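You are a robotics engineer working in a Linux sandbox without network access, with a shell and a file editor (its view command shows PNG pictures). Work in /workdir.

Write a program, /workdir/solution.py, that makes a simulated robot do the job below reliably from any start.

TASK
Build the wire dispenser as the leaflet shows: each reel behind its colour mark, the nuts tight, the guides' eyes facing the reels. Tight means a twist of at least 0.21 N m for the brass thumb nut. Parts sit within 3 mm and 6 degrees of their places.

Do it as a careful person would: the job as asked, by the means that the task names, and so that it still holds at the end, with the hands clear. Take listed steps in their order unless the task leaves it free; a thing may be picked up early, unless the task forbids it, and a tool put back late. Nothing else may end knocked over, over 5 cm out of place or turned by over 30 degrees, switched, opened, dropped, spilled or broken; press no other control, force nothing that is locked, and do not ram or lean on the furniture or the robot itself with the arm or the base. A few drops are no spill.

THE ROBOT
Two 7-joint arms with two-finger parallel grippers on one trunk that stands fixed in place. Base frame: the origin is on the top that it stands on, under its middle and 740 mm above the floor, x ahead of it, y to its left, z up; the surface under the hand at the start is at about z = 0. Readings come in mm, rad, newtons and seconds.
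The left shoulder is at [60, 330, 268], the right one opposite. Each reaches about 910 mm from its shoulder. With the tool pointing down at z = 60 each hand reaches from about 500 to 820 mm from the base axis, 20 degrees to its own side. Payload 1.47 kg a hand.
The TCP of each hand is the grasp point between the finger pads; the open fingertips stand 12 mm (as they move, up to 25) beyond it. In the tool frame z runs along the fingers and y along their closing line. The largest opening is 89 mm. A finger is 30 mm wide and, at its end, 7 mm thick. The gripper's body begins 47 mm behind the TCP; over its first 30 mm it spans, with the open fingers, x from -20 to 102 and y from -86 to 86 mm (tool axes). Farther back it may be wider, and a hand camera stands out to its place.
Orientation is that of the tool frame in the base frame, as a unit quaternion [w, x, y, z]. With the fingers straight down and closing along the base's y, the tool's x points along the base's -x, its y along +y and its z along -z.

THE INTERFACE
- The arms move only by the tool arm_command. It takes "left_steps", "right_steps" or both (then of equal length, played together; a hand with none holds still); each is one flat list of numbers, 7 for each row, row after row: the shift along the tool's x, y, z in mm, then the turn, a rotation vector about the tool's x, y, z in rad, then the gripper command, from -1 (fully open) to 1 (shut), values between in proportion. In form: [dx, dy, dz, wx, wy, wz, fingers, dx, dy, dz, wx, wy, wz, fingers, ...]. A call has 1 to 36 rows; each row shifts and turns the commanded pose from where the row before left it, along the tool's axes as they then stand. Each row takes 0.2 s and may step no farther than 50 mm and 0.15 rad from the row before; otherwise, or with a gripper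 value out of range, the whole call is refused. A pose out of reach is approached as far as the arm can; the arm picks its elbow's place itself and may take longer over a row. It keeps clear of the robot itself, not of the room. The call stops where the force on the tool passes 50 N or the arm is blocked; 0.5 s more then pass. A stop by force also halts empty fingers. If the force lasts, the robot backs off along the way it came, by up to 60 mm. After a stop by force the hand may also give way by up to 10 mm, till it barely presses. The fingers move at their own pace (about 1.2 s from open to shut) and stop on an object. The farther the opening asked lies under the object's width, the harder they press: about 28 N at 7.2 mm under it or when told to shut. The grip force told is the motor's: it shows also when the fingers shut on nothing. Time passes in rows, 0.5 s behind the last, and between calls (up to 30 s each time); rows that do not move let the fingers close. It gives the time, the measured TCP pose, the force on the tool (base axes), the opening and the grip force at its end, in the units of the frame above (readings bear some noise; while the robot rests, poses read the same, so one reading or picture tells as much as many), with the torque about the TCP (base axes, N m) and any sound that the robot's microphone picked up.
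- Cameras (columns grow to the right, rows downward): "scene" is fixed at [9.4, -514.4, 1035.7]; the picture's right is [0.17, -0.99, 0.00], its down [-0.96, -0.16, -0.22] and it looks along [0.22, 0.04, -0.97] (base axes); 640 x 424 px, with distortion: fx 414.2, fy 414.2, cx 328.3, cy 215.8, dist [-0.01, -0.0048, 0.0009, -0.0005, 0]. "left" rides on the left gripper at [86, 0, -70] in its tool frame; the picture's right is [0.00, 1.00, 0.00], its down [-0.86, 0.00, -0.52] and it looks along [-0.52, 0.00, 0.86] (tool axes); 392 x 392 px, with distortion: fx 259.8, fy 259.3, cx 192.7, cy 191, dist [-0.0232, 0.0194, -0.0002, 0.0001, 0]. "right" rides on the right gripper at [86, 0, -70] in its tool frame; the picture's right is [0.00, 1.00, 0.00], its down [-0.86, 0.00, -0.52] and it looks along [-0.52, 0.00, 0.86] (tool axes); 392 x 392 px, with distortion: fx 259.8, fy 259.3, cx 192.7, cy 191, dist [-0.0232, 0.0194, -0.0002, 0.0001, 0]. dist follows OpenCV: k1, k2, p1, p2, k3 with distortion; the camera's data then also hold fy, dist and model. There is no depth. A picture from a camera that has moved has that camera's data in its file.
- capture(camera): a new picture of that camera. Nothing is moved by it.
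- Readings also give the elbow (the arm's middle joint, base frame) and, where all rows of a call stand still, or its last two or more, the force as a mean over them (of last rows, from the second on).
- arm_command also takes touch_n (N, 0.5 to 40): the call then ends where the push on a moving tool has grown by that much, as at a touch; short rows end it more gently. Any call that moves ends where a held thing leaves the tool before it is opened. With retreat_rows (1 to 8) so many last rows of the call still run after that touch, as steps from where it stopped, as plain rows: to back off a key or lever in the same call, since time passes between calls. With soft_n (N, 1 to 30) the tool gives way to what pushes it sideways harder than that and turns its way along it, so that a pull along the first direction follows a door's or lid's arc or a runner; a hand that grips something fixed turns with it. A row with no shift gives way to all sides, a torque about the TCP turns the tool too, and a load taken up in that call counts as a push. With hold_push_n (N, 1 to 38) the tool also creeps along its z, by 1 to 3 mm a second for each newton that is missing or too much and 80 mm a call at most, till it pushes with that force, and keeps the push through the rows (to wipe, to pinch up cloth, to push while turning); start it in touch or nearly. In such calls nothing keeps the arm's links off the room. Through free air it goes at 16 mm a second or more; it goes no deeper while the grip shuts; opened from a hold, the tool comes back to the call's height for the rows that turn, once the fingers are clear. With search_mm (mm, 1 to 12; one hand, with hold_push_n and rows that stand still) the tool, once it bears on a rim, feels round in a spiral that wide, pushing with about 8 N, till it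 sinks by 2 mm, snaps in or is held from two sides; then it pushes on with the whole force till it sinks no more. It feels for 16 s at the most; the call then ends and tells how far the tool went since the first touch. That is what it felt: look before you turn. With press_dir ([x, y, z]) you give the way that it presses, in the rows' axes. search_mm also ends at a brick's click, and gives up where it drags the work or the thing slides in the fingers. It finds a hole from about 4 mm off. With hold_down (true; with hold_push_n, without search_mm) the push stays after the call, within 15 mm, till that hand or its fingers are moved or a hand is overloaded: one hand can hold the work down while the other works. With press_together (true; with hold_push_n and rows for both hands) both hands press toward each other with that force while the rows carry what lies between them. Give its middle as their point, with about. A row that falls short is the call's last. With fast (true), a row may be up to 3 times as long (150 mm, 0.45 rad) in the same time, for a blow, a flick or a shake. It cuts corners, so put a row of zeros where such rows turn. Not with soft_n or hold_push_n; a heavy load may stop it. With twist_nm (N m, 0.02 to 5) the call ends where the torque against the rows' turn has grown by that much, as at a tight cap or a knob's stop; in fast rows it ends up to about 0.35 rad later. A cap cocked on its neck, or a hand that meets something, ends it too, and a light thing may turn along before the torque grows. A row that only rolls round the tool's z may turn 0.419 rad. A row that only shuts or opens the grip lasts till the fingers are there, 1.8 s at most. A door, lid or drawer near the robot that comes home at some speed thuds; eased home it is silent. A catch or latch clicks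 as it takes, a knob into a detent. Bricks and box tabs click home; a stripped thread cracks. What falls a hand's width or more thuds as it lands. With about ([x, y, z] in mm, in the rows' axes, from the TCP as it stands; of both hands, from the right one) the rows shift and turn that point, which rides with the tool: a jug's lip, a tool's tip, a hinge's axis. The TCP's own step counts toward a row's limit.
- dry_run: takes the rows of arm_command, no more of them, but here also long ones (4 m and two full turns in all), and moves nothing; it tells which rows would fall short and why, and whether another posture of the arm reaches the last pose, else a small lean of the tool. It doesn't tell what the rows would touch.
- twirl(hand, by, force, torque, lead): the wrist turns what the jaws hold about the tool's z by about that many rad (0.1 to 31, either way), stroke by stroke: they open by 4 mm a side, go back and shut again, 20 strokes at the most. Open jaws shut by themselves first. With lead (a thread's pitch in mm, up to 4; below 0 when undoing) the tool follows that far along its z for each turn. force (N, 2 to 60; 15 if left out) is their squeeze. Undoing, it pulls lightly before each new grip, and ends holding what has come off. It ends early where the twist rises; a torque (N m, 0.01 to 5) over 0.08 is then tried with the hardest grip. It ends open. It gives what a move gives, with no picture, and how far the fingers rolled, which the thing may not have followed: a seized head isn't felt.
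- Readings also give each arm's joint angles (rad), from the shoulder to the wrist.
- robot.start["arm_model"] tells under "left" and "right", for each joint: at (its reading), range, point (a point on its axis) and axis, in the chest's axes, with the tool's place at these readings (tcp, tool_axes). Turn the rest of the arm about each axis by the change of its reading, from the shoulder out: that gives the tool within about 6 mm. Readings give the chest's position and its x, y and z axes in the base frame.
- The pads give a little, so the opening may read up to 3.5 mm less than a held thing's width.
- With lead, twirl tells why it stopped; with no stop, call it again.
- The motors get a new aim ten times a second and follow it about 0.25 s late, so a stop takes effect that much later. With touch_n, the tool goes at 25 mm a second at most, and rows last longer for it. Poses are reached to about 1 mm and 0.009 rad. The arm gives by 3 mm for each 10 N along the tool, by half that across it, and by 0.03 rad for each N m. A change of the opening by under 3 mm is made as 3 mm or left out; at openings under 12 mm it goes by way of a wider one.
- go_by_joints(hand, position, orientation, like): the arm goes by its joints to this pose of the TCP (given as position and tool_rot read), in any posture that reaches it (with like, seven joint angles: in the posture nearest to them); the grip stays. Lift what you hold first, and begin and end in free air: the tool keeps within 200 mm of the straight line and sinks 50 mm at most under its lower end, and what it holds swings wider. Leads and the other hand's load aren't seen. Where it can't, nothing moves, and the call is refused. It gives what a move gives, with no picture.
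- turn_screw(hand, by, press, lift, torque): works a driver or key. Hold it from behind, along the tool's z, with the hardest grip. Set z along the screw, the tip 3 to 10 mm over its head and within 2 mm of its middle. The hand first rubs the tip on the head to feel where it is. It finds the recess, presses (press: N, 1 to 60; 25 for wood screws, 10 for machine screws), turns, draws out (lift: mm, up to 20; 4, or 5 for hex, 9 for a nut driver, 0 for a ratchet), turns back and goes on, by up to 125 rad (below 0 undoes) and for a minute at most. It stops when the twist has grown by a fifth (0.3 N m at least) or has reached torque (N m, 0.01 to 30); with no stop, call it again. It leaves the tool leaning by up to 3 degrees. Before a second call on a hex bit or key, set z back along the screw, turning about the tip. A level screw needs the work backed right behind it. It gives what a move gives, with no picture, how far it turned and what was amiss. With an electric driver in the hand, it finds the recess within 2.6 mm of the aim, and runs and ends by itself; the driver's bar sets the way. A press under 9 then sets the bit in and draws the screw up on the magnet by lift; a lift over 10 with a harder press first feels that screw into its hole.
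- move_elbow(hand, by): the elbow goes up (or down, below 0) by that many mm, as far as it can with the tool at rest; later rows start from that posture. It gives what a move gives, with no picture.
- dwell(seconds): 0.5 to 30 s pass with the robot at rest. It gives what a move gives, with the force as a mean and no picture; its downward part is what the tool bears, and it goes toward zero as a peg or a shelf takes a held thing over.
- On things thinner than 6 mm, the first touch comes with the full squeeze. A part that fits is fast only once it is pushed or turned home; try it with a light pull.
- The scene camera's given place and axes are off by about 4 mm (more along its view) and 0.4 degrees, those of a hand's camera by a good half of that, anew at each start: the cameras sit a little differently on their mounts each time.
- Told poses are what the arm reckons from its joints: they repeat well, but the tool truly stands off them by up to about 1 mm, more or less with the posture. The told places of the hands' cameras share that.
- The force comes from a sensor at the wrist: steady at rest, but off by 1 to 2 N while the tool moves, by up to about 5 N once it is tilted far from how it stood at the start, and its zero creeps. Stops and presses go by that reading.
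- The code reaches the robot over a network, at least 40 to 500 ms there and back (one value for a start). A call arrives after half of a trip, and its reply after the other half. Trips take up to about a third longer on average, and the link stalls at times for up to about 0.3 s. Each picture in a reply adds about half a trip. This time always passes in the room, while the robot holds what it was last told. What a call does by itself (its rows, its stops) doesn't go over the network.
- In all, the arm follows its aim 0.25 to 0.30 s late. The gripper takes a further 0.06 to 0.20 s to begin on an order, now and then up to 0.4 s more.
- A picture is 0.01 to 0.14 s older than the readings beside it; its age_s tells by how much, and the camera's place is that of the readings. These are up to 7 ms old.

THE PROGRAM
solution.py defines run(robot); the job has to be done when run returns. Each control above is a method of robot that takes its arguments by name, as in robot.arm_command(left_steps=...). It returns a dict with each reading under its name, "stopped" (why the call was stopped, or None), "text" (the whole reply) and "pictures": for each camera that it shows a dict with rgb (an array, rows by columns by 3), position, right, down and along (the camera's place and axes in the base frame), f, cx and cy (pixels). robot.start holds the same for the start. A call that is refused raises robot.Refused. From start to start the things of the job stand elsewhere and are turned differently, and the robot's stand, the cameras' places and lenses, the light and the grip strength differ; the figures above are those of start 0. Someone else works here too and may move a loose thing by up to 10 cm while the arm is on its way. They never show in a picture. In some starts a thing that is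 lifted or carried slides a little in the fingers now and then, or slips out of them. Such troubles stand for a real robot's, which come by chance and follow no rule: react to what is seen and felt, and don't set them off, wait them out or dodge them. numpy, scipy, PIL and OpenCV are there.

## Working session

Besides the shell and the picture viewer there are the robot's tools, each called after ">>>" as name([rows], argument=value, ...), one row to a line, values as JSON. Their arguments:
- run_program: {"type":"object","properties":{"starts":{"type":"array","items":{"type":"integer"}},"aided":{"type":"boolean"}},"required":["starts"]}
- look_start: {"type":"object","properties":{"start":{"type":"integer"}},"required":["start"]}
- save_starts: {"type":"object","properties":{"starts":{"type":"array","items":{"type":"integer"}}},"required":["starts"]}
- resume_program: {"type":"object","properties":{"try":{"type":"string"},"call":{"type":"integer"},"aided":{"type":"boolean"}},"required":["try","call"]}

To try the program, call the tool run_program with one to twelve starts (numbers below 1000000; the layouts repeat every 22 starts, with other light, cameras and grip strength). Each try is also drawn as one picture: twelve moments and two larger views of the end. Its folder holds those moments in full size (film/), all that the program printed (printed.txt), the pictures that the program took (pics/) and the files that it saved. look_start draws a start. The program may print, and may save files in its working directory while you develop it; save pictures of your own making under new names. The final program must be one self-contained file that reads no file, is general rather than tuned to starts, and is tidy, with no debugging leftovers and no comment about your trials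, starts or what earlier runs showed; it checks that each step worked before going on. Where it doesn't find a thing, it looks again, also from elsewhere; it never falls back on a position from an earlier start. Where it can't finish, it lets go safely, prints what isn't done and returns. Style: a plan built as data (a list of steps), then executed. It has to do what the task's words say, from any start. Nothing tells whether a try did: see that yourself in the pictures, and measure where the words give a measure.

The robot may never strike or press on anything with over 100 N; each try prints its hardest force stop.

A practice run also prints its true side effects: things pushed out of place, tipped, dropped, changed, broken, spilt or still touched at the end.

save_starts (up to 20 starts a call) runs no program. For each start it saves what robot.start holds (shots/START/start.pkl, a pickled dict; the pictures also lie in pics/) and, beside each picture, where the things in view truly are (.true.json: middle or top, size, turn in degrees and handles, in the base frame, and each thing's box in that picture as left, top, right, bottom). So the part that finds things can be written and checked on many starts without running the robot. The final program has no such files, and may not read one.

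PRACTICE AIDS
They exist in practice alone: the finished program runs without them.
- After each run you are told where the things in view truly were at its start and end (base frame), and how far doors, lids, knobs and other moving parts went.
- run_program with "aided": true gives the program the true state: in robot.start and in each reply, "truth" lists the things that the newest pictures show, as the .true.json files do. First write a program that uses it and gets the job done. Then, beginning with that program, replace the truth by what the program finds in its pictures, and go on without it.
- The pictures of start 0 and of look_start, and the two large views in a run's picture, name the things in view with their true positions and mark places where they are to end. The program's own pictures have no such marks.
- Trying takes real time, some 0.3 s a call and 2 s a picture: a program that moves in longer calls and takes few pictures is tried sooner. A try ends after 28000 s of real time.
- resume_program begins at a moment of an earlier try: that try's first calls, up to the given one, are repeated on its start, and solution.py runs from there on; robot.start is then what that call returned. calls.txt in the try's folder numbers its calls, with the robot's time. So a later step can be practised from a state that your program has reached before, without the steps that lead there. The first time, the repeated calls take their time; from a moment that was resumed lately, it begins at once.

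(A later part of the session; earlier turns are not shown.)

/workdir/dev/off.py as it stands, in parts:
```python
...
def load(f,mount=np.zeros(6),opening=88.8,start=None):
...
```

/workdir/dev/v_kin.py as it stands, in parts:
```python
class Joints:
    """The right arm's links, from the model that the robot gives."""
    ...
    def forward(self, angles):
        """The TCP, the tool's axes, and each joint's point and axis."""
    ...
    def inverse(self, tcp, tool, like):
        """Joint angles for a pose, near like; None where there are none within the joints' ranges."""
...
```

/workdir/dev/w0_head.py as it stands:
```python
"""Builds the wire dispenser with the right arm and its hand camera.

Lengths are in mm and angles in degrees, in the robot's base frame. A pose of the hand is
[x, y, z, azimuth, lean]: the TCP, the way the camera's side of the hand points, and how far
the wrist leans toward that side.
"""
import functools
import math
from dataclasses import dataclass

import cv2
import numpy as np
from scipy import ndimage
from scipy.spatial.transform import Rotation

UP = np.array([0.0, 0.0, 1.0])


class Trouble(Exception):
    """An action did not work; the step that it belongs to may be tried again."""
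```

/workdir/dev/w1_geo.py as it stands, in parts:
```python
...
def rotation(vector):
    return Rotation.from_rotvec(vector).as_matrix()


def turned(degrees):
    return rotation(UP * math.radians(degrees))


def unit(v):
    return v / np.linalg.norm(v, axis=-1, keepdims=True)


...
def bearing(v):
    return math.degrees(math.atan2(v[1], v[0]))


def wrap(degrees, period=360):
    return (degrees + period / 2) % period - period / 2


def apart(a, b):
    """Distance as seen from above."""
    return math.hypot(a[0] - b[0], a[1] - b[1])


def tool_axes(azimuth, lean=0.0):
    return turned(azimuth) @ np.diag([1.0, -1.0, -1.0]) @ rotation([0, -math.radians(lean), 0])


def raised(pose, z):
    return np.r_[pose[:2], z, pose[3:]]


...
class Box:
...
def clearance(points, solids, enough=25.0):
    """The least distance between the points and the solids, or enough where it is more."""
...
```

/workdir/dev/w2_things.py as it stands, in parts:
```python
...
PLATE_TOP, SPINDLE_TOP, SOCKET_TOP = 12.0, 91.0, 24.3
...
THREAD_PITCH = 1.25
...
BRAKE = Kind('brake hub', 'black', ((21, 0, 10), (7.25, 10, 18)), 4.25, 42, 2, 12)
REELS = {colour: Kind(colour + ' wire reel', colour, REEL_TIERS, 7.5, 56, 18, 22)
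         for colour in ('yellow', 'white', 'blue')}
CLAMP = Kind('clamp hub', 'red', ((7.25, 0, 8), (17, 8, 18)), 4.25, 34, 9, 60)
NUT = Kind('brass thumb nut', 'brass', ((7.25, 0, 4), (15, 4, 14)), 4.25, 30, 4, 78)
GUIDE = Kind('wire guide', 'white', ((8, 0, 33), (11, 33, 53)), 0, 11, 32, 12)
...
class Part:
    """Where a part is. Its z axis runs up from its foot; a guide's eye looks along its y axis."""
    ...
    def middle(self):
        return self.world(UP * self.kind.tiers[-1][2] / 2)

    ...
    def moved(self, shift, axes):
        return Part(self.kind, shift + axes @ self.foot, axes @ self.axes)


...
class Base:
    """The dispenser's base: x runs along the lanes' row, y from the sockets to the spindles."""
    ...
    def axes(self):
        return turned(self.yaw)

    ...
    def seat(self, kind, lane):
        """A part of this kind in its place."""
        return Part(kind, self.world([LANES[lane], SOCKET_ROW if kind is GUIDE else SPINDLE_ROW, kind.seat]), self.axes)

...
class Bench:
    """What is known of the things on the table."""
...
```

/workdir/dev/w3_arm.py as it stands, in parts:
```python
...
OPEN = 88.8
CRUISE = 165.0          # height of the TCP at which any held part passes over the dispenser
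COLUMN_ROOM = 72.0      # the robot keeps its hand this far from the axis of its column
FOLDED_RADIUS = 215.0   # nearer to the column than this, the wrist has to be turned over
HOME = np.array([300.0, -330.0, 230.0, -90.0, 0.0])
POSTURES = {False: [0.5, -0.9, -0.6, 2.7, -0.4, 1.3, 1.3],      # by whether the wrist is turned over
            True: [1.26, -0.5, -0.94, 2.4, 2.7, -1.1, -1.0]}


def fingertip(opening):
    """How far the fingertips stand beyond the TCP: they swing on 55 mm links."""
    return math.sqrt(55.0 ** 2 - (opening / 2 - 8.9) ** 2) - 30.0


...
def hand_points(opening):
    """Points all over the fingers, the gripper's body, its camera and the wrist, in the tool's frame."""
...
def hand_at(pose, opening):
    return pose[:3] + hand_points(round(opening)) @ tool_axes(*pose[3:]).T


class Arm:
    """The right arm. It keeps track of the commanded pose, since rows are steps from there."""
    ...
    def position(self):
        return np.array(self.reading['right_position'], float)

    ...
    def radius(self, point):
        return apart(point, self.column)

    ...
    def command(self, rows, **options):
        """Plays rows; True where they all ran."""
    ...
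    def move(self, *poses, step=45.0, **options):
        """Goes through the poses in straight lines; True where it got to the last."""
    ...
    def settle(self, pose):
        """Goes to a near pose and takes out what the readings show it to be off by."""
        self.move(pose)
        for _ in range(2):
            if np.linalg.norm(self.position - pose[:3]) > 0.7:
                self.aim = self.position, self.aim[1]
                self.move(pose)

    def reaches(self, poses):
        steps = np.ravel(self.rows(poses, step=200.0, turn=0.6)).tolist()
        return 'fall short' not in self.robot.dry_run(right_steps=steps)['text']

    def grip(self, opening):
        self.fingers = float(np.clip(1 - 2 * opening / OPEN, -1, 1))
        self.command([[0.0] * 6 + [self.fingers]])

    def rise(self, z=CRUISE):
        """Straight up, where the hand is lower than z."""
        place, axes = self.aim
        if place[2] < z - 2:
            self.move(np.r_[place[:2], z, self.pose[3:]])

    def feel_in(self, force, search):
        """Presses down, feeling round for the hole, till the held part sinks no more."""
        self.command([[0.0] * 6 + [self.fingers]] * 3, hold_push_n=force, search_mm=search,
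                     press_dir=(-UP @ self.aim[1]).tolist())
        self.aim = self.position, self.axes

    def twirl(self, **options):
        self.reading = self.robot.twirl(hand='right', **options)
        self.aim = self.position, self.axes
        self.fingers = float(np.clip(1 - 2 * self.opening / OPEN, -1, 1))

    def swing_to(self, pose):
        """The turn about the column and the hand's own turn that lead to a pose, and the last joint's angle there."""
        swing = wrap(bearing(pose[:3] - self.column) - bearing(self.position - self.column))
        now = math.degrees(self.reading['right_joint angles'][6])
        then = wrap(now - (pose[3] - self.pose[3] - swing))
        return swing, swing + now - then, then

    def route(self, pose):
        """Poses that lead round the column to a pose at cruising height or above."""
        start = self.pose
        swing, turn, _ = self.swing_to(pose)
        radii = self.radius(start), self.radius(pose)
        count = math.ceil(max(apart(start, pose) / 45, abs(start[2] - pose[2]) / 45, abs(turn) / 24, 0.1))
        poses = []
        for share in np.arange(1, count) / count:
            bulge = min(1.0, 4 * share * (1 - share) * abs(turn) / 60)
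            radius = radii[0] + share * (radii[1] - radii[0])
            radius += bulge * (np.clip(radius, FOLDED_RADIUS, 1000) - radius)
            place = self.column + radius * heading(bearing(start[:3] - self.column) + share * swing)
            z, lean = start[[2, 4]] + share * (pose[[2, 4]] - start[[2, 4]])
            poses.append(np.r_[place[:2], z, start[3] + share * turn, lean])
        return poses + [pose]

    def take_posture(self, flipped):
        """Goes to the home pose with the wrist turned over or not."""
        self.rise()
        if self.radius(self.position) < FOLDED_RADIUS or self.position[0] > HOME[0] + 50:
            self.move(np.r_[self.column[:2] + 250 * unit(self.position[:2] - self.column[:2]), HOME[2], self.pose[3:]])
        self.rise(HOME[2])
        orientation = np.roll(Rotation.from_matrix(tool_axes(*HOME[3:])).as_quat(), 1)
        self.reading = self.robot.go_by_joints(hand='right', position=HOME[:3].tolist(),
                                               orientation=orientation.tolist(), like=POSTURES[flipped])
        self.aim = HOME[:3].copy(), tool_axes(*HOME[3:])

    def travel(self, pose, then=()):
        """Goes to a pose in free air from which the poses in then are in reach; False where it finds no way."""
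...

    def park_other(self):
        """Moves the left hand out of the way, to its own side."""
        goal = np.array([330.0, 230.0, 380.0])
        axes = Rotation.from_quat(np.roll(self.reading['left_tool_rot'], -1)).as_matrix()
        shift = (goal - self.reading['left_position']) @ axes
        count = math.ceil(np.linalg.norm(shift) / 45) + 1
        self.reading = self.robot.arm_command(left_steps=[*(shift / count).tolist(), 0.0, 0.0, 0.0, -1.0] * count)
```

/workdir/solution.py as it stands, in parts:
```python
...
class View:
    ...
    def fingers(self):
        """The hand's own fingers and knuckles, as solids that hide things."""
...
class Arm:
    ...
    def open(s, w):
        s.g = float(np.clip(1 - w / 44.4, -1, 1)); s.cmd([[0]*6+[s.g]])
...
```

```bash
cd /workdir; python - <<'E'
s=open('dev/w3_arm.py').read()
s=s.replace("HOME = np.array([300.0, -330.0, 230.0, -90.0, 0.0])","HOME = np.array([214.0, -514.0, 240.0, -140.0, 0.0])")
s=s.replace("{False: [0.5, -0.9, -0.6, 2.7, -0.4, 1.3, 1.3], ","{False: [-0.46, -0.9, -0.32, 2.7, -0.26, 1.32, 1.84], ")
s=s.replace("True: [1.26, -0.5, -0.94, 2.4, 2.7, -1.1, -1.0]}","True: [0.37, -0.52, -0.88, 2.34, 2.72, -1.19, -0.98]}")
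a=s.index("        self.rise()\n        if self.radius(self.position) < FOLDED"); b=s.index("        orientation = np.roll(")
s=s[:a]+"""        self.rise()
        self.move(*self.route(np.r_[HOME[:3], self.pose[3] + self.swing_to(HOME)[0], 0.0]))
"""+s[b:]
open('dev/w3_arm.py','w').write(s)
E
cat > dev/w7_job.py <<'E'


# ---------------------------------------------------------------- the job

GAP = 8.0               # between each open finger and a part
SOCKET_RADIUS = 141.0   # a guide can be put into a socket this far from the column
TORQUE = 0.34           # N m, on a nut


def grasps(part):
    """Poses that take a standing part, with the lowest corner of the fingertips at its kind's height."""
    kind = part.kind
    azimuths = bearing(part.axes[:, 0]) + np.array([0, 180]) if kind is GUIDE else np.arange(0, 360, 15)
    for lean in (0, 12, 24):
        corner = min(9.0, lean / 2)
        anchor = part.foot + UP * (kind.tips + (15 - corner) * math.sin(math.radians(lean)))
        for azimuth in azimuths:
            yield np.r_[anchor - tool_axes(azimuth, lean) @ [corner, 0, fingertip(kind.width)], azimuth, lean]


def holding(held, foot, azimuth):
    """The pose that stands a held part upright with its foot there."""
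    lean = math.degrees(math.atan2(-held.axes[0, 2], -held.axes[2, 2]))
    return np.r_[foot - tool_axes(azimuth, lean) @ held.foot, azimuth, lean]


class Job:
    def __init__(self, robot):
        self.arm, self.bench = Arm(robot), Bench()
        self.eyes = Eyes(self.arm, self.bench)
        self.held = None        # the part in the fingers, in the tool's frame

    def room(self, pose, opening, solids):
        """How far the hand stays from the solids, the table and the arm's column."""
        points = hand_at(pose, opening)
        column = np.linalg.norm(points[:, :2] - self.arm.column[:2], axis=1).min() - COLUMN_ROOM
        return min(clearance(points, solids, 10.0), column + 2, 10.0 if points[:, 2].min() > 0 else -1.0)

    def go_over(self, poses, opening, solids, height=CRUISE):
        """Goes above the best of the poses that the arm can come straight down to, and returns that pose."""
        rated = []
        for pose in poses:
            room = self.room(pose, opening, solids)
            if room > 1.5:
                _, turn, joint = self.arm.swing_to(pose)
                rated.append((0.3 * abs(pose[4]) - room + max(0, abs(joint) - 115) / 10 + abs(turn) / 90, pose))
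        for _, pose in sorted(rated, key=lambda entry: entry[0])[:6]:
            if self.arm.travel(raised(pose, max(height, pose[2])), [pose]):
                return pose
        raise Trouble('no room for the hand')

    def survey(self):
        self.arm.park_other()
        self.arm.take_posture(False)
        self.eyes.survey()

    def choose(self, kind):
        """The loose part of a kind that has most room round it."""
        def crowding(part):
            return -clearance(part.middle[None], self.bench.solids(but=part), 60.0)

        for again in (False, True):
            if again:
                self.eyes.survey()
            parts = [part for part in self.bench.loose if part.kind is kind]
            if parts:
                return min(parts, key=crowding)
        raise Trouble('no %s is to be seen' % kind.name)

    def take(self, part):
        arm, opening = self.arm, part.kind.width + 2 * GAP
        arm.grip(OPEN)
        for _ in range(4):
            planned = part.foot.copy()
            pose = self.go_over(grasps(part), opening, self.bench.solids(but=part))
            if not self.eyes.find_again(part):
                self.eyes.survey()
                raise Trouble('the %s is not where it was' % part.kind.name)
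            if apart(planned, part.foot) < 4:
                break
        pose = min(grasps(part), key=lambda other: abs(wrap(other[3] - pose[3])) + abs(other[4] - pose[4]))
        arm.grip(opening)
        arm.settle(raised(pose, pose[2] + 55))
        if not arm.move(pose, touch_n=6):
            arm.rise()
            raise Trouble('the fingers met something on their way to the %s' % part.kind.name)
        arm.settle(pose)
        arm.grip(0)
        if abs(arm.opening - part.kind.width + 1) > 3.5:
            arm.grip(opening)
            arm.rise()
            raise Trouble('the fingers did not close on the %s' % part.kind.name)
        self.bench.loose.remove(part)
        self.held = part.moved(-arm.position @ arm.axes, arm.axes.T)
        self.held.foot[1] = 0
        arm.move(raised(pose, pose[2] + 20), step=10)
        arm.rise()
        self.check_held()

    def check_held(self):
        """Sees how the part now lies in the fingers."""
        kind = self.held.kind
        if self.arm.opening < kind.width - 6 or not self.eyes.find_held(self.held):
            self.held = None
            self.arm.grip(OPEN)
            self.eyes.survey()
            raise Trouble('the %s has slipped out of the fingers' % kind.name)

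    def put_in(self, lane):
        """Lowers the held part over its spindle, or into its socket, and lets go."""
        arm, bench, kind = self.arm, self.bench, self.held.kind
        opening = kind.width + 2 * GAP
        entry = SOCKET_TOP if kind is GUIDE else SPINDLE_TOP
        azimuths = bench.base.yaw + (np.array([0, 180]) if kind is GUIDE else np.arange(0, 360, 15))

        def at(height, azimuth):
            return holding(self.held, raised(bench.base.seat(kind, lane).foot, height), azimuth)

        goal = SPINDLE_TOP - 6 if kind is NUT else kind.seat
        palm = hand_at(at(goal, 0), 60)[np.abs(hand_points(60)[:, 1]) < 10, 2].min()
        goal += 0 if kind is GUIDE else max(0, SPINDLE_TOP + 4 - palm)
        solids = [solid for solid in bench.solids() if kind is GUIDE or apart(solid.middle, bench.base.seat(kind, lane).foot) > 1]
        azimuth = self.go_over([at(goal, azimuth) for azimuth in azimuths], opening, solids)[3]
        turn = azimuth - bench.base.yaw
        for height in (entry + 22, entry + 4):
            self.check_held()
            self.eyes.find_base(self.held)
            azimuth = bench.base.yaw + turn
            arm.settle(at(height, azimuth))
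        self.check_held()
        arm.settle(at(entry + 3, azimuth))
        low = at(goal, azimuth)
        arm.move(raised(low, low[2] - (0 if goal > kind.seat and kind is not NUT else 2)), touch_n=5)
        trace('first', kind.name, 'left', arm.position[2] - low[2], arm.position - low[:3])
        for _ in range(3):
            if arm.position[2] - low[2] < 2:
                break
            if kind is BRAKE:
                arm.rise(low[2] + 80)
            arm.feel_in(7, 4)
            trace('felt', arm.position - low[:3], arm.reading['stopped'], arm.reading.get('the right tool went since the first touch'))
        if arm.position[2] - low[2] >= 2:
            raise Trouble('the %s does not go in' % kind.name)
        height = (arm.position + arm.axes @ self.held.foot)[2]
        arm.grip(opening)
        self.held = None
        bench.fitted.append((kind, lane))
        return height

    def mount(self, kind, lane):
        self.take(self.choose(kind))
        self.put_in(lane)
        self.arm.rise()
        if not self.eyes.is_seated(kind, lane):
            raise Trouble('the %s is not in its place' % kind.name)

    def mount_reel(self, lane):
        self.mount(REELS[self.bench.marks[lane]], lane)

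    def mount_nut(self, lane):
        arm = self.arm
        self.take(self.choose(NUT))
        height = self.put_in(lane)
        foot = self.bench.base.seat(NUT, lane).foot
        for _ in range(6):
            arm.settle(np.r_[foot[:2], height + 6.5 + fingertip(NUT.width), arm.pose[3], 0])
            arm.twirl(by=15.0, force=15, lead=THREAD_PITCH, torque=TORQUE)
            height = max(NUT.seat, height - arm.reading['fingers rolled'] / (2 * math.pi) * THREAD_PITCH)
            trace('twirl', arm.reading['fingers rolled'], arm.reading['stopped'], height, arm.position - foot, arm.reading['right_joint angles'])
            if arm.reading['stopped']:
                break
        arm.settle(np.r_[foot[:2], height + 6.5 + fingertip(NUT.width), arm.pose[3], 0])
        arm.grip(0)
        before = arm.pose[3]
        arm.command([[0, 0, 0, 0, 0, 0.02, 1]] * 15, twist_nm=0.3)
        arm.aim = arm.position, arm.axes
        trace('twist', arm.pose[3] - before, arm.reading['stopped'], arm.reading['right_ft_torque'])
        arm.grip(NUT.width + 2 * GAP)
        arm.rise()
        self.eyes.is_seated(NUT, lane)

    def make_room(self):
        """Slides the base, by a reel, till the hand can get to all sockets past the arm's column."""
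        arm, bench = self.arm, self.bench
        for _ in range(4):
            sockets = [bench.base.seat(GUIDE, lane).foot for lane in range(3)]
            lane = int(np.argmin([arm.radius(socket) for socket in sockets]))
            if arm.radius(sockets[lane]) >= SOCKET_RADIUS:
                return
            way = bench.base.axes[:, 1]
            length = next(d for d in range(200) if arm.radius(sockets[lane] + d * way) > SOCKET_RADIUS + 4)
            reel = bench.base.seat(REELS[bench.marks[lane]], lane)
            solids = [solid for solid in bench.solids() if apart(solid.middle, reel.foot) > 1]
            arm.grip(72)
            pose = self.go_over([np.r_[reel.foot[:2], 55, bench.base.yaw + turn, 0] for turn in (0, 15, -15, 180, 165, 195)], 72, solids)
            arm.move(pose, touch_n=6)
            arm.grip(0)
            arm.move(np.r_[pose[:3] + way * (length + 4), pose[3:]], step=3)
            trace('dragged', lane, length, arm.position - pose[:3], arm.reading['right_contact_force'])
            arm.settle(np.r_[arm.position[:2], pose[2:]])
            arm.grip(72)
            arm.rise()
            self.eyes.find_base(None)
            trace('base', bench.base)
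        raise Trouble('the base does not slide')


PLAN = [('find the kit', Job.survey, ()),
        *[('brake hub %d' % (lane + 1), Job.mount, (BRAKE, lane)) for lane in range(3)],
        *[('reel %d' % (lane + 1), Job.mount_reel, (lane,)) for lane in range(3)],
        *[('clamp hub %d' % (lane + 1), Job.mount, (CLAMP, lane)) for lane in range(3)],
        ('room for the guides', Job.make_room, ()),
        *[('nut %d' % (lane + 1), Job.mount_nut, (lane,)) for lane in range(3)],
        *[('guide %d' % (lane + 1), Job.mount, (GUIDE, lane)) for lane in range(3)]]


def run(robot):
    job = Job(robot)
    for name, action, arguments in PLAN:
        for attempt in range(3):
            try:
                trace('==', name, job.arm.reading['clock'])
                action(job, *arguments)
                break
            except Trouble as trouble:
                print('%s: %s' % (name, trouble))
                if job.held is not None: return
        else:
            return
    print('done')
E
cat > dev/x_truth.py <<'E'

import pickle
np.set_printoptions(precision=1, suppress=True, linewidth=200)
_log = open('trace.txt', 'w')
def trace(*a): print(*a, file=_log, flush=True)
KINDS = {k.name: k for k in (BRAKE, CLAMP, NUT, GUIDE, *REELS.values())}
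class Eyes:
    def __init__(s, arm, bench): s.arm, s.bench, s.n, s.T = arm, bench, 0, arm.robot.start['truth']
    def snap(s, tag, **extra):
        r = s.arm.robot.capture(camera='right'); s.n += 1; s.T = r['truth']
        pickle.dump({'picture': r['pictures']['right'], 'reading': {k: v for k, v in s.arm.reading.items() if k not in ('pictures', 'truth')}, 'truth': r['truth'], 'fitted': [(k.name, l) for k, l in s.bench.fitted], **extra}, open('%03d_%s.pkl' % (s.n, tag), 'wb'))
        return s.T
    def part(s, t):
        k = KINDS[t['name']]
        return Part(k, np.array(t['centre']) - UP * k.tiers[-1][2] / 2, turned(t['yaw']))
    def setbase(s, T):
        for t in T:
            if t['name'] == 'dispenser base':
                b = Base(np.array(t['centre'][:2] + [0.]), t['yaw'])
                if s.bench.base and apart(b.middle, s.bench.base.middle) > 1.5: trace('BASE MOVED', s.bench.base, b)
                s.bench.base = b
    def survey(s):
        T = []
        if s.arm.flipped: s.arm.take_posture(False)
        for p in ((320, -640, 280), (340, -430, 280), (330, -180, 280)):
            s.arm.travel(np.r_[p, 0, -15.]); T += [t for t in s.snap('survey') if not any(t['name'] == o['name'] and apart(t['centre'], o['centre']) < 3 for o in T)]
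        s.setbase(T); b = s.bench; b.marks = ['yellow', 'white', 'blue']
        b.loose = [s.part(t) for t in T if t['name'] in KINDS and not any(k.name == t['name'] and np.linalg.norm(b.base.seat(k, l).middle - t['centre']) < 6 for k, l in b.fitted)]
        for t in T:
            if t['name'] in KINDS and t['tilt'] > 3: trace('TILTED', t)
        if not b.fixtures:
            g = np.mean([p.foot for p in b.loose if p.kind is GUIDE], 0); b.fixtures = [Box([g[0], g[1], 8], np.eye(3), [15, 75, 8])]
            for t in T:
                if t['name'] == 'leaflet' and t['centre'][1] < 0:
                    A = turned(t['yaw'] + 90); e = np.array(t['centre'][:2] + [0]) - A[:, 0] * 96.5; A = A @ rotation([0, np.radians(27), 0])
                    b.fixtures.append(Box(e + A @ [10, 0, 150], A, [10, 210, 150]))
    def find_again(s, part):
        T = [t for t in s.snap('pick', kind=part.kind.name, foot=part.foot) if t['name'] == part.kind.name and apart(t['centre'], part.foot) < 20]
        if not T: trace('GONE', part.kind.name, part.foot); return False
        if apart(T[0]['centre'], part.foot) > 1.5 or T[0]['tilt'] > 3: trace('MOVED', part.kind.name, part.foot, T[0])
        p = s.part(T[0]); part.foot, part.axes = p.foot, p.axes
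        return T[0]['tilt'] < 5
    def find_held(s, held):
        T = [t for t in s.snap('held', kind=held.kind.name, foot=held.foot, axes=held.axes) if t['name'] == held.kind.name and np.linalg.norm(t['centre'] - s.arm.position) < 60]
        if not T: return False
        d = (T[0]['centre'] - s.arm.position) @ s.arm.axes - held.middle
        if np.abs(d).max() > 2.2 or T[0]['tilt'] > 2: trace('SLID', held.kind.name, d, 'tilt', T[0]['tilt'], 'w', s.arm.opening, s.n)
        if np.abs(d).max() > 1.2: held.foot = held.foot + d
        return True
    def find_base(s, held): s.setbase(s.T if held else s.snap('base'))
    def is_seated(s, kind, lane):
        d = min((np.linalg.norm(s.bench.base.seat(kind, lane).middle - t['centre']), t['tilt']) for t in s.snap('seated', kind=kind.name, lane=lane) if t['name'] == kind.name)
        trace('seated', kind.name, d)
        return d[0] < 3
E
cat > dev/mk.sh <<'E'
#!/bin/bash
cd /workdir/dev; cat "$@" > ../solution.py; python -m py_compile ../solution.py
E
chmod +x dev/mk.sh; dev/mk.sh w0_head.py w1_geo.py w2_things.py w3_arm.py x_truth.py w7_job.py
```

```text
(no output)
```

>>> run_program(starts=[0,4], aided=true)

```text
start 0: the program crashed; ended at 40 s after 29 calls; force stops 0; side effects: brake hub is still touched; picture: runs/016_start0/film.png
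truly, at the start (base frame, mm): dispenser base middle [226.0, -464.0, 46.0], turned -82.0 degrees; brake hub middle [404.0, -386.0, 9.0], turned 173.0 degrees; yellow wire reel middle [393.0, -250.0, 23.0], turned -175.0 degrees; clamp hub middle [156.0, -650.0, 9.0], turned 179.0 degrees; wire guide middle [368.0, -458.0, 30.0], turned -90.0 degrees; brake hub middle [317.0, -288.0, 9.0], turned 172.0 degrees; white wire reel middle [242.0, -278.0, 23.0], turned 163.0 degrees; clamp hub middle [285.0, -675.0, 9.0], turned -176.0 degrees; wire guide middle [368.0, -510.0, 30.0], turned -90.0 degrees; brake hub middle [404.0, -165.0, 9.0], turned -177.0 degrees; blue wire reel middle [228.0, -191.0, 23.0], turned 166.0 degrees; clamp hub middle [347.0, -610.0, 9.0], turned -180.0 degrees; wire guide middle [368.0, -562.0, 30.0], turned -90.0 degrees; brass thumb nut middle [146.0, -704.0, 7.0], turned 157.0 degrees; brass thumb nut middle [229.0, -725.0, 7.0], turned 174.0 degrees; brass thumb nut middle [401.0, -632.0, 7.0], turned -166.0 degrees
truly, at the end (base frame, mm): dispenser base middle [226.0, -464.0, 46.0], turned -82.0 degrees; brake hub middle [404.0, -386.0, 9.0], turned 173.0 degrees; yellow wire reel middle [393.0, -250.0, 23.0], turned -175.0 degrees; clamp hub middle [156.0, -650.0, 9.0], turned 179.0 degrees; wire guide middle [368.0, -458.0, 30.0], turned -90.0 degrees; brake hub middle [317.0, -288.0, 9.0], turned 172.0 degrees; white wire reel middle [242.0, -278.0, 23.0], turned 163.0 degrees; clamp hub middle [285.0, -675.0, 9.0], turned -176.0 degrees; wire guide middle [368.0, -510.0, 30.0], turned -90.0 degrees; brake hub middle [214.0, -514.0, 223.0], turned 108.0 degrees; blue wire reel middle [228.0, -191.0, 23.0], turned 166.0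 degrees; clamp hub middle [347.0, -610.0, 9.0], turned -180.0 degrees; wire guide middle [368.0, -562.0, 30.0], turned -90.0 degrees; brass thumb nut middle [146.0, -704.0, 7.0], turned 157.0 degrees; brass thumb nut middle [229.0, -725.0, 7.0], turned 174.0 degrees; brass thumb nut middle [401.0, -632.0, 7.0], turned -166.0 degrees
Traceback (most recent call last):
  File "solution.py", line 695, in run
    action(job, *arguments)
    ~~~~~~^^^^^^^^^^^^^^^^^
  File "solution.py", line 624, in mount
    self.put_in(lane)
    ~~~~~~~~~~~^^^^^^
  File "solution.py", line 595, in put_in
    azimuth = self.go_over([at(goal, azimuth) for azimuth in azimuths], opening, solids)[3]
              ~~~~~~~~~~~~^^^^^^^^^^^^^^^^^^^^^^^^^^^^^^^^^^^^^^^^^^^^^^^^^^^^^^^^^^^^^^
  File "solution.py", line 520, in go_over
    if self.arm.travel(raised(pose, max(height, pose[2])), [pose]):
       ~~~~~~~~~~~~~~~^^^^^^^^^^^^^^^^^^^^^^^^^^^^^^^^^^^^^^^^^^^^
  File "solution.py", line 402, in travel
    self.take_posture(posture)
    ~~~~~~~~~~~~~~~~~^^^^^^^^^
  File "solution.py", line 392, in take_posture
    self.reading = self.robot.go_by_joints(hand='right', position=HOME[:3].tolist(),
                   ~~~~~~~~~~~~~~~~~~~~~~~^^^^^^^^^^^^^^^^^^^^^^^^^^^^^^^^^^^^^^^^^^
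Refused: it found no way there; nothing moved

start 4: the program crashed; ended at 32 s after 26 calls; force stops 0; side effects: brake hub is still touched; picture: runs/016_start4/film.png
truly, at the start (base frame, mm): dispenser base middle [210.0, -452.0, 46.0], turned -80.0 degrees; brake hub middle [339.0, -395.0, 9.0], turned 144.0 degrees; yellow wire reel middle [329.0, -245.0, 23.0], turned 172.0 degrees; clamp hub middle [165.0, -656.0, 9.0], turned -157.0 degrees; wire guide middle [368.0, -458.0, 30.0], turned -90.0 degrees; brake hub middle [402.0, -295.0, 9.0], turned -160.0 degrees; white wire reel middle [218.0, -266.0, 23.0], turned -165.0 degrees; clamp hub middle [231.0, -633.0, 9.0], turned -149.0 degrees; wire guide middle [368.0, -510.0, 30.0], turned -90.0 degrees; brake hub middle [368.0, -169.0, 9.0], turned 168.0 degrees; clamp hub middle [368.0, -674.0, 9.0], turned -171.0 degrees; wire guide middle [368.0, -562.0, 30.0], turned -90.0 degrees; brass thumb nut middle [246.0, -742.0, 7.0], turned 177.0 degrees; brass thumb nut middle [253.0, -693.0, 7.0], turned 179.0 degrees; brass thumb nut middle [451.0, -690.0, 7.0], turned -156.0 degrees; small retainer middle [360.0, 140.0, 7.0], turned -82.0 degrees
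truly, at the end (base frame, mm): dispenser base middle [210.0, -452.0, 46.0], turned -80.0 degrees; brake hub middle [339.0, -395.0, 9.0], turned 144.0 degrees; yellow wire reel middle [329.0, -245.0, 23.0], turned 172.0 degrees; clamp hub middle [165.0, -656.0, 9.0], turned -157.0 degrees; wire guide middle [368.0, -458.0, 30.0], turned -90.0 degrees; brake hub middle [213.0, -513.0, 223.0], turned 144.0 degrees; white wire reel middle [218.0, -266.0, 23.0], turned -165.0 degrees; clamp hub middle [231.0, -633.0, 9.0], turned -149.0 degrees; wire guide middle [368.0, -510.0, 30.0], turned -90.0 degrees; brake hub middle [368.0, -169.0, 9.0], turned 168.0 degrees; blue wire reel middle [145.0, -163.0, 23.0], turned -158.0 degrees; clamp hub middle [368.0, -674.0, 9.0], turned -171.0 degrees; wire guide middle [368.0, -562.0, 30.0], turned -90.0 degrees; brass thumb nut middle [246.0, -742.0, 7.0], turned 177.0 degrees; brass thumb nut middle [253.0, -693.0, 7.0], turned 179.0 degrees; brass thumb nut middle [451.0, -690.0, 7.0], turned -156.0 degrees
Traceback (most recent call last):
  File "solution.py", line 695, in run
    action(job, *arguments)
    ~~~~~~^^^^^^^^^^^^^^^^^
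  File "solution.py", line 624, in mount
    self.put_in(lane)
    ~~~~~~~~~~~^^^^^^
  File "solution.py", line 595, in put_in
    azimuth = self.go_over([at(goal, azimuth) for azimuth in azimuths], opening, solids)[3]
              ~~~~~~~~~~~~^^^^^^^^^^^^^^^^^^^^^^^^^^^^^^^^^^^^^^^^^^^^^^^^^^^^^^^^^^^^^^
  File "solution.py", line 520, in go_over
    if self.arm.travel(raised(pose, max(height, pose[2])), [pose]):
       ~~~~~~~~~~~~~~~^^^^^^^^^^^^^^^^^^^^^^^^^^^^^^^^^^^^^^^^^^^^
  File "solution.py", line 402, in travel
    self.take_posture(posture)
    ~~~~~~~~~~~~~~~~~^^^^^^^^^
  File "solution.py", line 392, in take_posture
    self.reading = self.robot.go_by_joints(hand='right', position=HOME[:3].tolist(),
                   ~~~~~~~~~~~~~~~~~~~~~~~^^^^^^^^^^^^^^^^^^^^^^^^^^^^^^^^^^^^^^^^^^
Refused: it found no way there; nothing moved
```

```bash
cd /workdir; cat > tmp/t.py <<'E'
import os; os.environ['MODS']='w0_head w1_geo w2_things w3_arm v_kin'
exec(open('dev/off.py').read())
d=pickle.load(open('runs/009_start0/start.pkl','rb')); J=Joints(d)
Q={}
for f in (False,True):
    Q[f]=J.inverse(HOME[:3],tool_axes(*HOME[3:]),POSTURES[f]); print(Q[f],J.forward(Q[f])[2][3])
def sweep(a,b):
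    pa,pb=J.forward(a)[0],J.forward(b)[0]
    for s in np.linspace(0,1,5):
        p,R,P,A=J.forward(a+s*(b-a)); H=p+hand_points(56)@R.T; print(p,R[:,2],H.min(0),H.max(0),np.linalg.norm(np.cross(p-pa,unit(pb-pa))).round())
    print()
N=np.array([-0.46,-0.9,-0.32,2.7,-0.26,1.32,1.84]);F=np.array([0.37,-0.52,-0.88,2.34,2.72,-1.19,-0.98])
M1=np.array([-0.7,-0.6,-0.3,2.8,0.2,0.2,1.4]);M2=np.array([-0.4,-0.5,-0.4,2.75,2.4,-0.2,-0.7])
for a,b in((N,M1),(M1,M2),(M2,F)): sweep(a,b)
E
python tmp/t.py
```

```text
[-0.46 -0.91 -0.32  2.68 -0.25  1.35  1.84] [-126.27 -255.73  488.21]
[ 0.36 -0.53 -0.87  2.31  2.72 -1.22 -0.98] [ -37.01 -409.25  538.12]
[ 216.07 -514.5   231.8 ] [ 0. -0. -1.] [ 121.61 -597.52  210.03] [ 279.16 -444.29  532.07] 0.0
[ 265.28 -539.99  230.93] [ 0.2  -0.05 -0.98] [ 147.26 -621.71  201.99] [ 319.32 -467.09  536.59] 32.0
[ 299.24 -577.25  237.07] [ 0.37 -0.13 -0.92] [ 134.14 -652.82  202.08] [ 341.51 -478.54  535.67] 45.0
[ 312.84 -624.35  247.57] [ 0.48 -0.27 -0.83] [ 117.97 -688.64  208.1 ] [ 351.49 -486.41  528.53] 34.0
[ 302.61 -676.09  259.91] [ 0.52 -0.44 -0.73] [ 100.25 -723.62  217.72] [ 338.   -490.02  515.43] 0.0

[ 302.61 -676.09  259.91] [ 0.52 -0.44 -0.73] [ 100.25 -723.62  217.72] [ 338.   -490.02  515.43] 0.0
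[ 300.51 -688.72  261.45] [ 0.6  -0.46 -0.65] [  76.81 -738.47  217.93] [ 335.38 -496.95  497.28] 11.0
[ 283.25 -690.51  239.93] [ 0.6  -0.51 -0.62] [  61.8  -735.84  196.2 ] [ 317.21 -486.38  467.31] 28.0
[ 265.17 -665.6   199.51] [ 0.54 -0.52 -0.67] [  59.06 -708.52  156.45] [ 299.39 -459.53  437.91] 31.0
[ 261.38 -607.33  156.88] [ 0.48 -0.44 -0.76] [  69.82 -655.12  115.56] [ 297.29 -423.19  419.37] 0.0

[ 261.38 -607.33  156.88] [ 0.48 -0.44 -0.76] [  69.82 -655.12  115.56] [ 297.29 -423.19  419.37] 0.0
[ 252.5  -593.61  168.87] [ 0.37 -0.38 -0.85] [  88.08 -645.74  130.32] [ 288.84 -425.51  449.58] 2.0
[ 241.81 -570.53  182.88] [ 0.26 -0.28 -0.92] [ 107.68 -629.61  148.51] [ 283.86 -430.37  478.58] 2.0
[ 229.13 -541.47  202.05] [ 0.14 -0.15 -0.98] [ 117.54 -610.44  173.44] [ 281.68 -439.32  505.33] 3.0
[ 214.55 -510.82  229.08] [-0.    0.01 -1.  ] [ 120.74 -594.97  207.27] [ 278.42 -441.33  529.37] 0.0
```

```bash
cd /workdir; python - <<'E'
s=open('dev/w3_arm.py').read()
a=s.index("FOLDED_RADIUS = "); b=s.index("\n\ndef fingertip")
s=s[:a]+'''INNER_RADIUS = 215.0    # nearer to the column than about this, the wrist has to be turned over
POSTURES = [[-0.46, -0.9, -0.32, 2.7, -0.26, 1.32, 1.84],       # joint angles from the usual posture ...
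            [-0.7, -0.6, -0.3, 2.8, 0.2, 0.2, 1.4],
            [-0.4, -0.72, -0.4, 2.75, 2.4, -0.35, -0.7],
            [0.37, -0.52, -0.88, 2.34, 2.72, -1.19, -0.98]]     # ... to that with the wrist turned over
'''+s[b:]
s=s.replace("np.clip(radius, FOLDED_RADIUS, 1000) - radius","max(radius, INNER_RADIUS) - radius")
a=s.index("    def take_posture("); b=s.index("    def park_other")
s=s[:a]+'''    def tool_at(self, angles):
        """The TCP and the tool's axes at these joint angles."""
        model = self.robot.start['arm_model']['right']
        place, axes = np.array(model['tcp'], float), np.array(model['tool_axes'], float).T
        for point, axis, angle in reversed(list(zip(model['point'], model['axis'], np.subtract(angles, model['at'])))):
            turn = rotation(unit(np.array(axis, float)) * angle)
            place, axes = point + turn @ (place - point), turn @ axes
        chest = np.array(self.reading['chest axes'], float).T
        return self.reading['chest position'] + chest @ place, chest @ axes

    def take_posture(self, flipped):
        """Goes to a free place beside the column and there turns the wrist over, or back."""
        postures = POSTURES if flipped else POSTURES[::-1]
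        home = self.tool_at(POSTURES[0])[0]
        self.rise()
        self.move(*self.route(np.r_[home, self.pose[3] + self.swing_to(np.r_[home, 0])[0], 0]))
        for angles in postures[-1:] if flipped == self.flipped else postures:
            place, axes = self.tool_at(angles)
            turn = Rotation.from_matrix(axes)
            try:
                self.reading = self.robot.go_by_joints(hand='right', position=place.tolist(), like=angles,
                                                       orientation=np.roll(turn.as_quat(), 1).tolist())
                self.aim = place, turn.as_matrix()
            except self.robot.Refused as refusal:
                trace('REFUSED', angles, refusal)

    def must_flip(self, point):
        """Whether the elbow cannot fold far enough to bring the TCP there in the usual posture."""
        return self.radius(point) < INNER_RADIUS - 0.4 * max(0.0, point[2] - 65)

    def postures(self, flipped):
        """Brings the arm into one posture after another, beginning with the nearest that may do."""
        if self.flipped or not flipped:
            yield
        for posture in (flipped, not flipped):
            self.take_posture(posture)
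            yield

    def travel(self, pose, then=()):
        """Goes to a pose in free air from which the poses in then are in reach; False where they are not."""
        self.rise()
        route = self.route(pose)
        if not self.reaches(route + list(then)):
            trace('no reach', pose, self.reading['right_joint angles'])
            return False
        if not self.move(*route):
            raise Trouble('the arm was stopped on its way')
        return True

'''+s[b:]
open('dev/w3_arm.py','w').write(s)
s=open('dev/w7_job.py').read()
a=s.index("    def go_over("); b=s.index("    def survey(")
s=s[:a]+'''    def go_over(self, poses, opening, solids, flipped=False):
        """Goes above the best of the poses that the arm can come straight down to, and returns that pose."""
        def cost(entry):
            room, pose = entry
            _, turn, joint = self.arm.swing_to(pose)
            return 0.3 * abs(pose[4]) - room + max(0, abs(joint) - 115) / 10 + abs(turn) / 90

        roomy = [(room, pose) for pose in poses if (room := self.room(pose, opening, solids)) > 1.5]
        if roomy:
            for _ in self.arm.postures(flipped or self.arm.must_flip(roomy[0][1])):
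                for _, pose in sorted(roomy, key=cost)[:3]:
                    if self.arm.travel(raised(pose, CRUISE), [pose]):
                        return pose
        raise Trouble('no room for the hand')

'''+s[b:]
s=s.replace("def take(self, part):","def take(self, part, goal):")
s=s.replace("pose = self.go_over(grasps(part), opening, self.bench.solids(but=part))","pose = self.go_over(grasps(part), opening, self.bench.solids(but=part), arm.must_flip(goal))")
s=s.replace("self.take(self.choose(kind))","self.take(self.choose(kind), self.bench.base.seat(kind, lane).foot)")
s=s.replace("self.take(self.choose(NUT))","self.take(self.choose(NUT), self.bench.base.seat(NUT, lane).foot + 25 * UP)")
open('dev/w7_job.py','w').write(s)
E
dev/mk.sh w0_head.py w1_geo.py w2_things.py w3_arm.py x_truth.py w7_job.py
```

```text
(no output)
```

>>> run_program(starts=[0,4], aided=true)

```text
start 0: the program ran to its end; ended at 912 s after 494 calls; force stops 0; side effects: none; picture: runs/017_start0/film.png
truly, at the start (base frame, mm): dispenser base middle [226.0, -464.0, 46.0], turned -82.0 degrees; brake hub middle [404.0, -386.0, 9.0], turned 173.0 degrees; yellow wire reel middle [393.0, -250.0, 23.0], turned -175.0 degrees; clamp hub middle [156.0, -650.0, 9.0], turned 179.0 degrees; wire guide middle [368.0, -458.0, 30.0], turned -90.0 degrees; brake hub middle [317.0, -288.0, 9.0], turned 172.0 degrees; white wire reel middle [242.0, -278.0, 23.0], turned 163.0 degrees; clamp hub middle [285.0, -675.0, 9.0], turned -176.0 degrees; wire guide middle [368.0, -510.0, 30.0], turned -90.0 degrees; brake hub middle [404.0, -165.0, 9.0], turned -177.0 degrees; blue wire reel middle [228.0, -191.0, 23.0], turned 166.0 degrees; clamp hub middle [347.0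, -610.0, 9.0], turned -180.0 degrees; wire guide middle [368.0, -562.0, 30.0], turned -90.0 degrees; brass thumb nut middle [146.0, -704.0, 7.0], turned 157.0 degrees; brass thumb nut middle [229.0, -725.0, 7.0], turned 174.0 degrees; brass thumb nut middle [401.0, -632.0, 7.0], turned -166.0 degrees
truly, at the end (base frame, mm): dispenser base middle [233.0, -480.0, 46.0], turned -92.0 degrees; brake hub middle [260.0, -482.0, 21.0], turned 159.0 degrees; yellow wire reel middle [265.0, -394.0, 45.0], turned 178.0 degrees; clamp hub middle [261.0, -481.0, 69.0], turned 163.0 degrees; wire guide middle [190.0, -391.0, 38.0], turned -92.0 degrees; brake hub middle [258.0, -569.0, 21.0], turned 168.0 degrees; white wire reel middle [260.0, -481.0, 45.0], turned 147.0 degrees; clamp hub middle [264.0, -394.0, 69.0], turned 179.0 degrees; wire guide middle [187.0, -479.0, 38.0], turned -92.0 degrees; brake hub middle [264.0, -394.0, 21.0], turned 172.0 degrees; blue wire reel middle [258.0, -568.0, 45.0], turned 163.0 degrees; clamp hub middle [258.0, -569.0, 69.0], turned 163.0 degrees; wire guide middle [184.0, -566.0, 38.0], turned -92.0 degrees; brass thumb nut middle [264.0, -394.0, 91.0], turned 104.0 degrees; brass thumb nut middle [261.0, -481.0, 89.0], turned -5.0 degrees; brass thumb nut middle [257.0, -569.0, 85.0], turned 149.0 degrees
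room for the guides: the base does not slide
done

start 4: the program ran to its end; ended at 859 s after 492 calls; force stops 0; side effects: none; picture: runs/017_start4/film.png
truly, at the start (base frame, mm): dispenser base middle [210.0, -452.0, 46.0], turned -80.0 degrees; brake hub middle [339.0, -395.0, 9.0], turned 144.0 degrees; yellow wire reel middle [329.0, -245.0, 23.0], turned 172.0 degrees; clamp hub middle [165.0, -656.0, 9.0], turned -157.0 degrees; wire guide middle [368.0, -458.0, 30.0], turned -90.0 degrees; brake hub middle [402.0, -295.0, 9.0], turned -160.0 degrees; white wire reel middle [218.0, -266.0, 23.0], turned -165.0 degrees; clamp hub middle [231.0, -633.0, 9.0], turned -149.0 degrees; wire guide middle [368.0, -510.0, 30.0], turned -90.0 degrees; brake hub middle [368.0, -169.0, 9.0], turned 168.0 degrees; clamp hub middle [368.0, -674.0, 9.0], turned -171.0 degrees; wire guide middle [368.0, -562.0, 30.0], turned -90.0 degrees; brass thumb nut middle [246.0, -742.0, 7.0], turned 177.0 degrees; brass thumb nut middle [253.0, -693.0, 7.0], turned 179.0 degrees; brass thumb nut middle [451.0, -690.0, 7.0], turned -156.0 degrees; small retainer middle [360.0, 140.0, 7.0], turned -82.0 degrees
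truly, at the end (base frame, mm): dispenser base middle [231.0, -466.0, 46.0], turned -98.0 degrees; yellow wire reel middle [272.0, -383.0, 45.0], turned 144.0 degrees; clamp hub middle [259.0, -469.0, 69.0], turned -179.0 degrees; brake hub middle [272.0, -383.0, 21.0], turned -143.0 degrees; white wire reel middle [259.0, -469.0, 45.0], turned 173.0 degrees; clamp hub middle [247.0, -557.0, 69.0], turned -173.0 degrees; wire guide middle [186.0, -459.0, 38.0], turned -98.0 degrees; brake hub middle [259.0, -470.0, 21.0], turned 146.0 degrees; blue wire reel middle [248.0, -556.0, 45.0], turned 179.0 degrees; wire guide middle [174.0, -547.0, 38.0], turned -98.0 degrees; brass thumb nut middle [259.0, -470.0, 89.0], turned -71.0 degrees; brass thumb nut middle [247.0, -557.0, 85.0], turned -175.0 degrees; small latch lock middle [360.0, 210.0, 19.0], turned -90.0 degrees; leaflet middle [529.0, 350.0, 133.0], turned -90.0 degrees; small retainer middle [360.0, 140.0, 7.0], turned -82.0 degrees; large retainer middle [300.0, 140.0, 7.0], turned -99.0 degrees
done
```

```bash
cd /workdir; cut -c1-190 runs/017_start0/trace.txt; echo; grep -v "^==\|^seated\|^first" runs/017_start4/trace.txt | cut -c1-190
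```

```text
== find the kit 0.0
== brake hub 1 16.3
first brake hub left -0.05176035093661824 [-0.1  0.2 -0.1]
seated brake hub (np.float64(0.4819723375568701), 0)
== brake hub 2 61.9
first brake hub left 0.4999999999999929 [ 0.1 -0.1  0.5]
seated brake hub (np.float64(0.2913650599558827), 0)
== brake hub 3 94.9
first brake hub left 0.09999999999999432 [-0.   0.2  0.1]
seated brake hub (np.float64(0.24803295254219945), 0)
== reel 1 129.4
first yellow wire reel left -0.1984205476970189 [-0.2  0.1 -0.2]
seated yellow wire reel (np.float64(1.0730440726689752), 0)
== reel 2 158.1
first white wire reel left -0.19967333452738245 [-0.7 -0.1 -0.2]
seated white wire reel (np.float64(0.7347825853210022), 0)
== reel 3 187.5
first blue wire reel left -0.3998799603267216 [-0.  -0.3 -0.4]
seated blue wire reel (np.float64(0.24803295254219945), 0)
== clamp hub 1 222.8
first clamp hub left -0.10005450126180904 [-0.3  0.1 -0.1]
seated clamp hub (np.float64(0.4819723375568701), 0)
== clamp hub 2 250.7
first clamp hub left 30.70166209890398 [ 0.4 -0.4 30.7]
felt [-0.4  1.   0.3] stopped in row 3 (right hand): it sank and bears again, or is held from two sides; the commanded pose is now the measured one [-0.9, 1.3, 0.2]
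seated clamp hub (np.float64(0.7347825853210022), 0)
== clamp hub 3 290.3
first clamp hub left -0.10000000000000853 [ 0.6 -0.2 -0.1]
seated clamp hub (np.float64(1.054534365038577), 0)
== room for the guides 317.8
dragged 0 29 [25.6  3.2  0. ] [-12.2, -5.2, 4.0]
BASE MOVED Base(middle=array([ 226., -464.,    0.]), yaw=-82.0) Base(middle=array([ 240., -459.,    0.]), yaw=-89.0)
base Base(middle=array([ 240., -459.,    0.]), yaw=-89.0)
dragged 0 7 [3.8 0.1 0.3] [-14.1, 0.5, 5.0]
BASE MOVED Base(middle=array([ 240., -459.,    0.]), yaw=-89.0) Base(middle=array([ 242., -458.,    0.]), yaw=-89.0)
base Base(middle=array([ 242., -458.,    0.]), yaw=-89.0)
dragged 0 5 [ 2.  -0.1  0.4] [-13.2, 0.4, 5.0]
base Base(middle=array([ 242., -458.,    0.]), yaw=-89.0)
dragged 0 5 [ 2.1  0.2 -0.2] [-14.3, 0.7, 5.9]
base Base(middle=array([ 242., -458.,    0.]), yaw=-90.0)
== room for the guides 381.0
== nut 1 381.0
first brass thumb nut left 0.4996089062886 [-0.3 -0.   0.5]
twirl 7.191 the arm has no room for the strokes 84.06902617635868 [-1.2  0.  36.9] [0.084, -0.169, -0.241, 2.578, 3.081, -0.733, 3.044]
twist -5.497207439664493 None [0.21, -0.05, -0.05]
seated brass thumb nut (np.float64(13.74772708486752), 0)
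== nut 2 472.5
BASE MOVED Base(middle=array([ 242., -458.,    0.]), yaw=-90.0) Base(middle=array([ 239., -470.,    0.]), yaw=-90.0)
first brass thumb nut left 0.5002562863738405 [ 0.2 -0.2  0.5]
twirl 14.992 None 82.5177836384814 [-0.4 -0.2 35.3] [0.394, -0.091, -0.953, 2.461, 3.046, -0.73, 0.649]
twirl 1.972 the arm has no room for the strokes 82.12546670375988 [ 0.1 -0.3 35.5] [0.197, -0.063, -0.764, 2.454, 3.079, -0.733, 3.046]
twist -3.4194422242821787 None [0.32, -0.22, -0.02]
seated brass thumb nut (np.float64(13.152946437965905), 0)
== nut 3 617.5
BASE MOVED Base(middle=array([ 239., -470.,    0.]), yaw=-90.0) Base(middle=array([ 233., -480.,    0.]), yaw=-92.0)
first brass thumb nut left 0.30050121954391784 [-0.4 -0.6  0.3]
twirl 14.992 None 82.32203510786705 [-0.3 -0.4 35.8] [1.086, -0.572, -1.625, 2.306, 2.386, -0.965, 1.396]
twirl 14.992 None 79.33947147432494 [-0.7 -1.  33.8] [1.033, -0.775, -1.515, 2.346, 2.225, -1.066, 0.84]
twirl 8.273 the twist at the wrist rose to the torque asked for 78 [-0.3 -0.4 31.2] [1.136, -0.421, -1.782, 2.274, 2.588, -0.857, 2.243]
twist -0.6151691574507652 stopped in row 3 (right hand): the torque grew by the amount asked; the commanded pose is now the measured one [0.08, 0.03, -0.02]
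seated brass thumb nut (np.float64(0.9149844617910557), 0)
== guide 1 820.5
first wire guide left -0.7005114918549822 [ 0.6 -0.3 -0.7]
seated wire guide (np.float64(0.7511896763076225), 0)
== guide 2 852.0
first wire guide left 0.39979897041298784 [-0.1 -0.1  0.4]
seated wire guide (np.float64(0.7856630057198413), 0)
== guide 3 882.2
first wire guide left 10.500058304124167 [-0.2  0.1 10.5]
felt [-0.2  0.8 -0.4] stopped in row 3 (right hand): it sank and bears again, or is held from two sides; the commanded pose is now the measured one [0.0, 0.9, -11.1]
seated wire guide (np.float64(0.606755621896332), 0)

dragged 0 53 [46.5  8.1 -0.1] [-12.1, -5.0, 4.7]
BASE MOVED Base(middle=array([ 210., -452.,    0.]), yaw=-80.0) Base(middle=array([ 236., -442.,    0.]), yaw=-92.0)
base Base(middle=array([ 236., -442.,    0.]), yaw=-92.0)
dragged 0 11 [11.6 -1.  -0.2] [-7.2, -2.7, 3.2]
BASE MOVED Base(middle=array([ 236., -442.,    0.]), yaw=-92.0) Base(middle=array([ 241., -441.,    0.]), yaw=-95.0)
base Base(middle=array([ 241., -441.,    0.]), yaw=-95.0)
twirl 7.592 the arm has no room for the strokes 83.79010215888445 [-1.6 -0.3 36.3] [0.176, -0.164, -0.267, 2.573, 3.079, -0.724, 3.046]
twist -6.299810822429464 None [0.17, 0.02, -0.01]
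BASE MOVED Base(middle=array([ 241., -441.,    0.]), yaw=-95.0) Base(middle=array([ 238., -455.,    0.]), yaw=-96.0)
twirl 14.992 None 82.01753579960472 [-0.3 -0.1 35.1] [0.264, -0.117, -0.757, 2.496, 3.011, -0.721, 0.836]
twirl 1.955 the arm has no room for the strokes 81.6286009074239 [-0.6  0.  34.3] [0.079, -0.087, -0.613, 2.487, 3.079, -0.724, 3.04]
twist -5.7266796806261056 None [0.24, -0.19, -0.01]
BASE MOVED Base(middle=array([ 238., -455.,    0.]), yaw=-96.0) Base(middle=array([ 231., -466.,    0.]), yaw=-98.0)
twirl 14.992 None 82.51685037375873 [ 0.5  0.  34.8] [0.991, -0.483, -1.585, 2.354, 2.491, -0.892, 1.372]
twirl 14.992 None 79.53428674021661 [ 0.  -0.5 32.2] [0.981, -0.744, -1.485, 2.393, 2.264, -1.037, 0.904]
twirl 8.273 the twist at the wrist rose to the torque asked for 78 [ 0.4  0.4 29.6] [1.002, -0.483, -1.602, 2.363, 2.482, -0.874, 1.745]
twist -0.41294961786226736 stopped in row 3 (right hand): the torque grew by the amount asked; the commanded pose is now the measured one [-0.01, 0.19, -0.01]
felt [-0.2 -2.  -2.8] None [-0.8, -1.7, -2.0]
```

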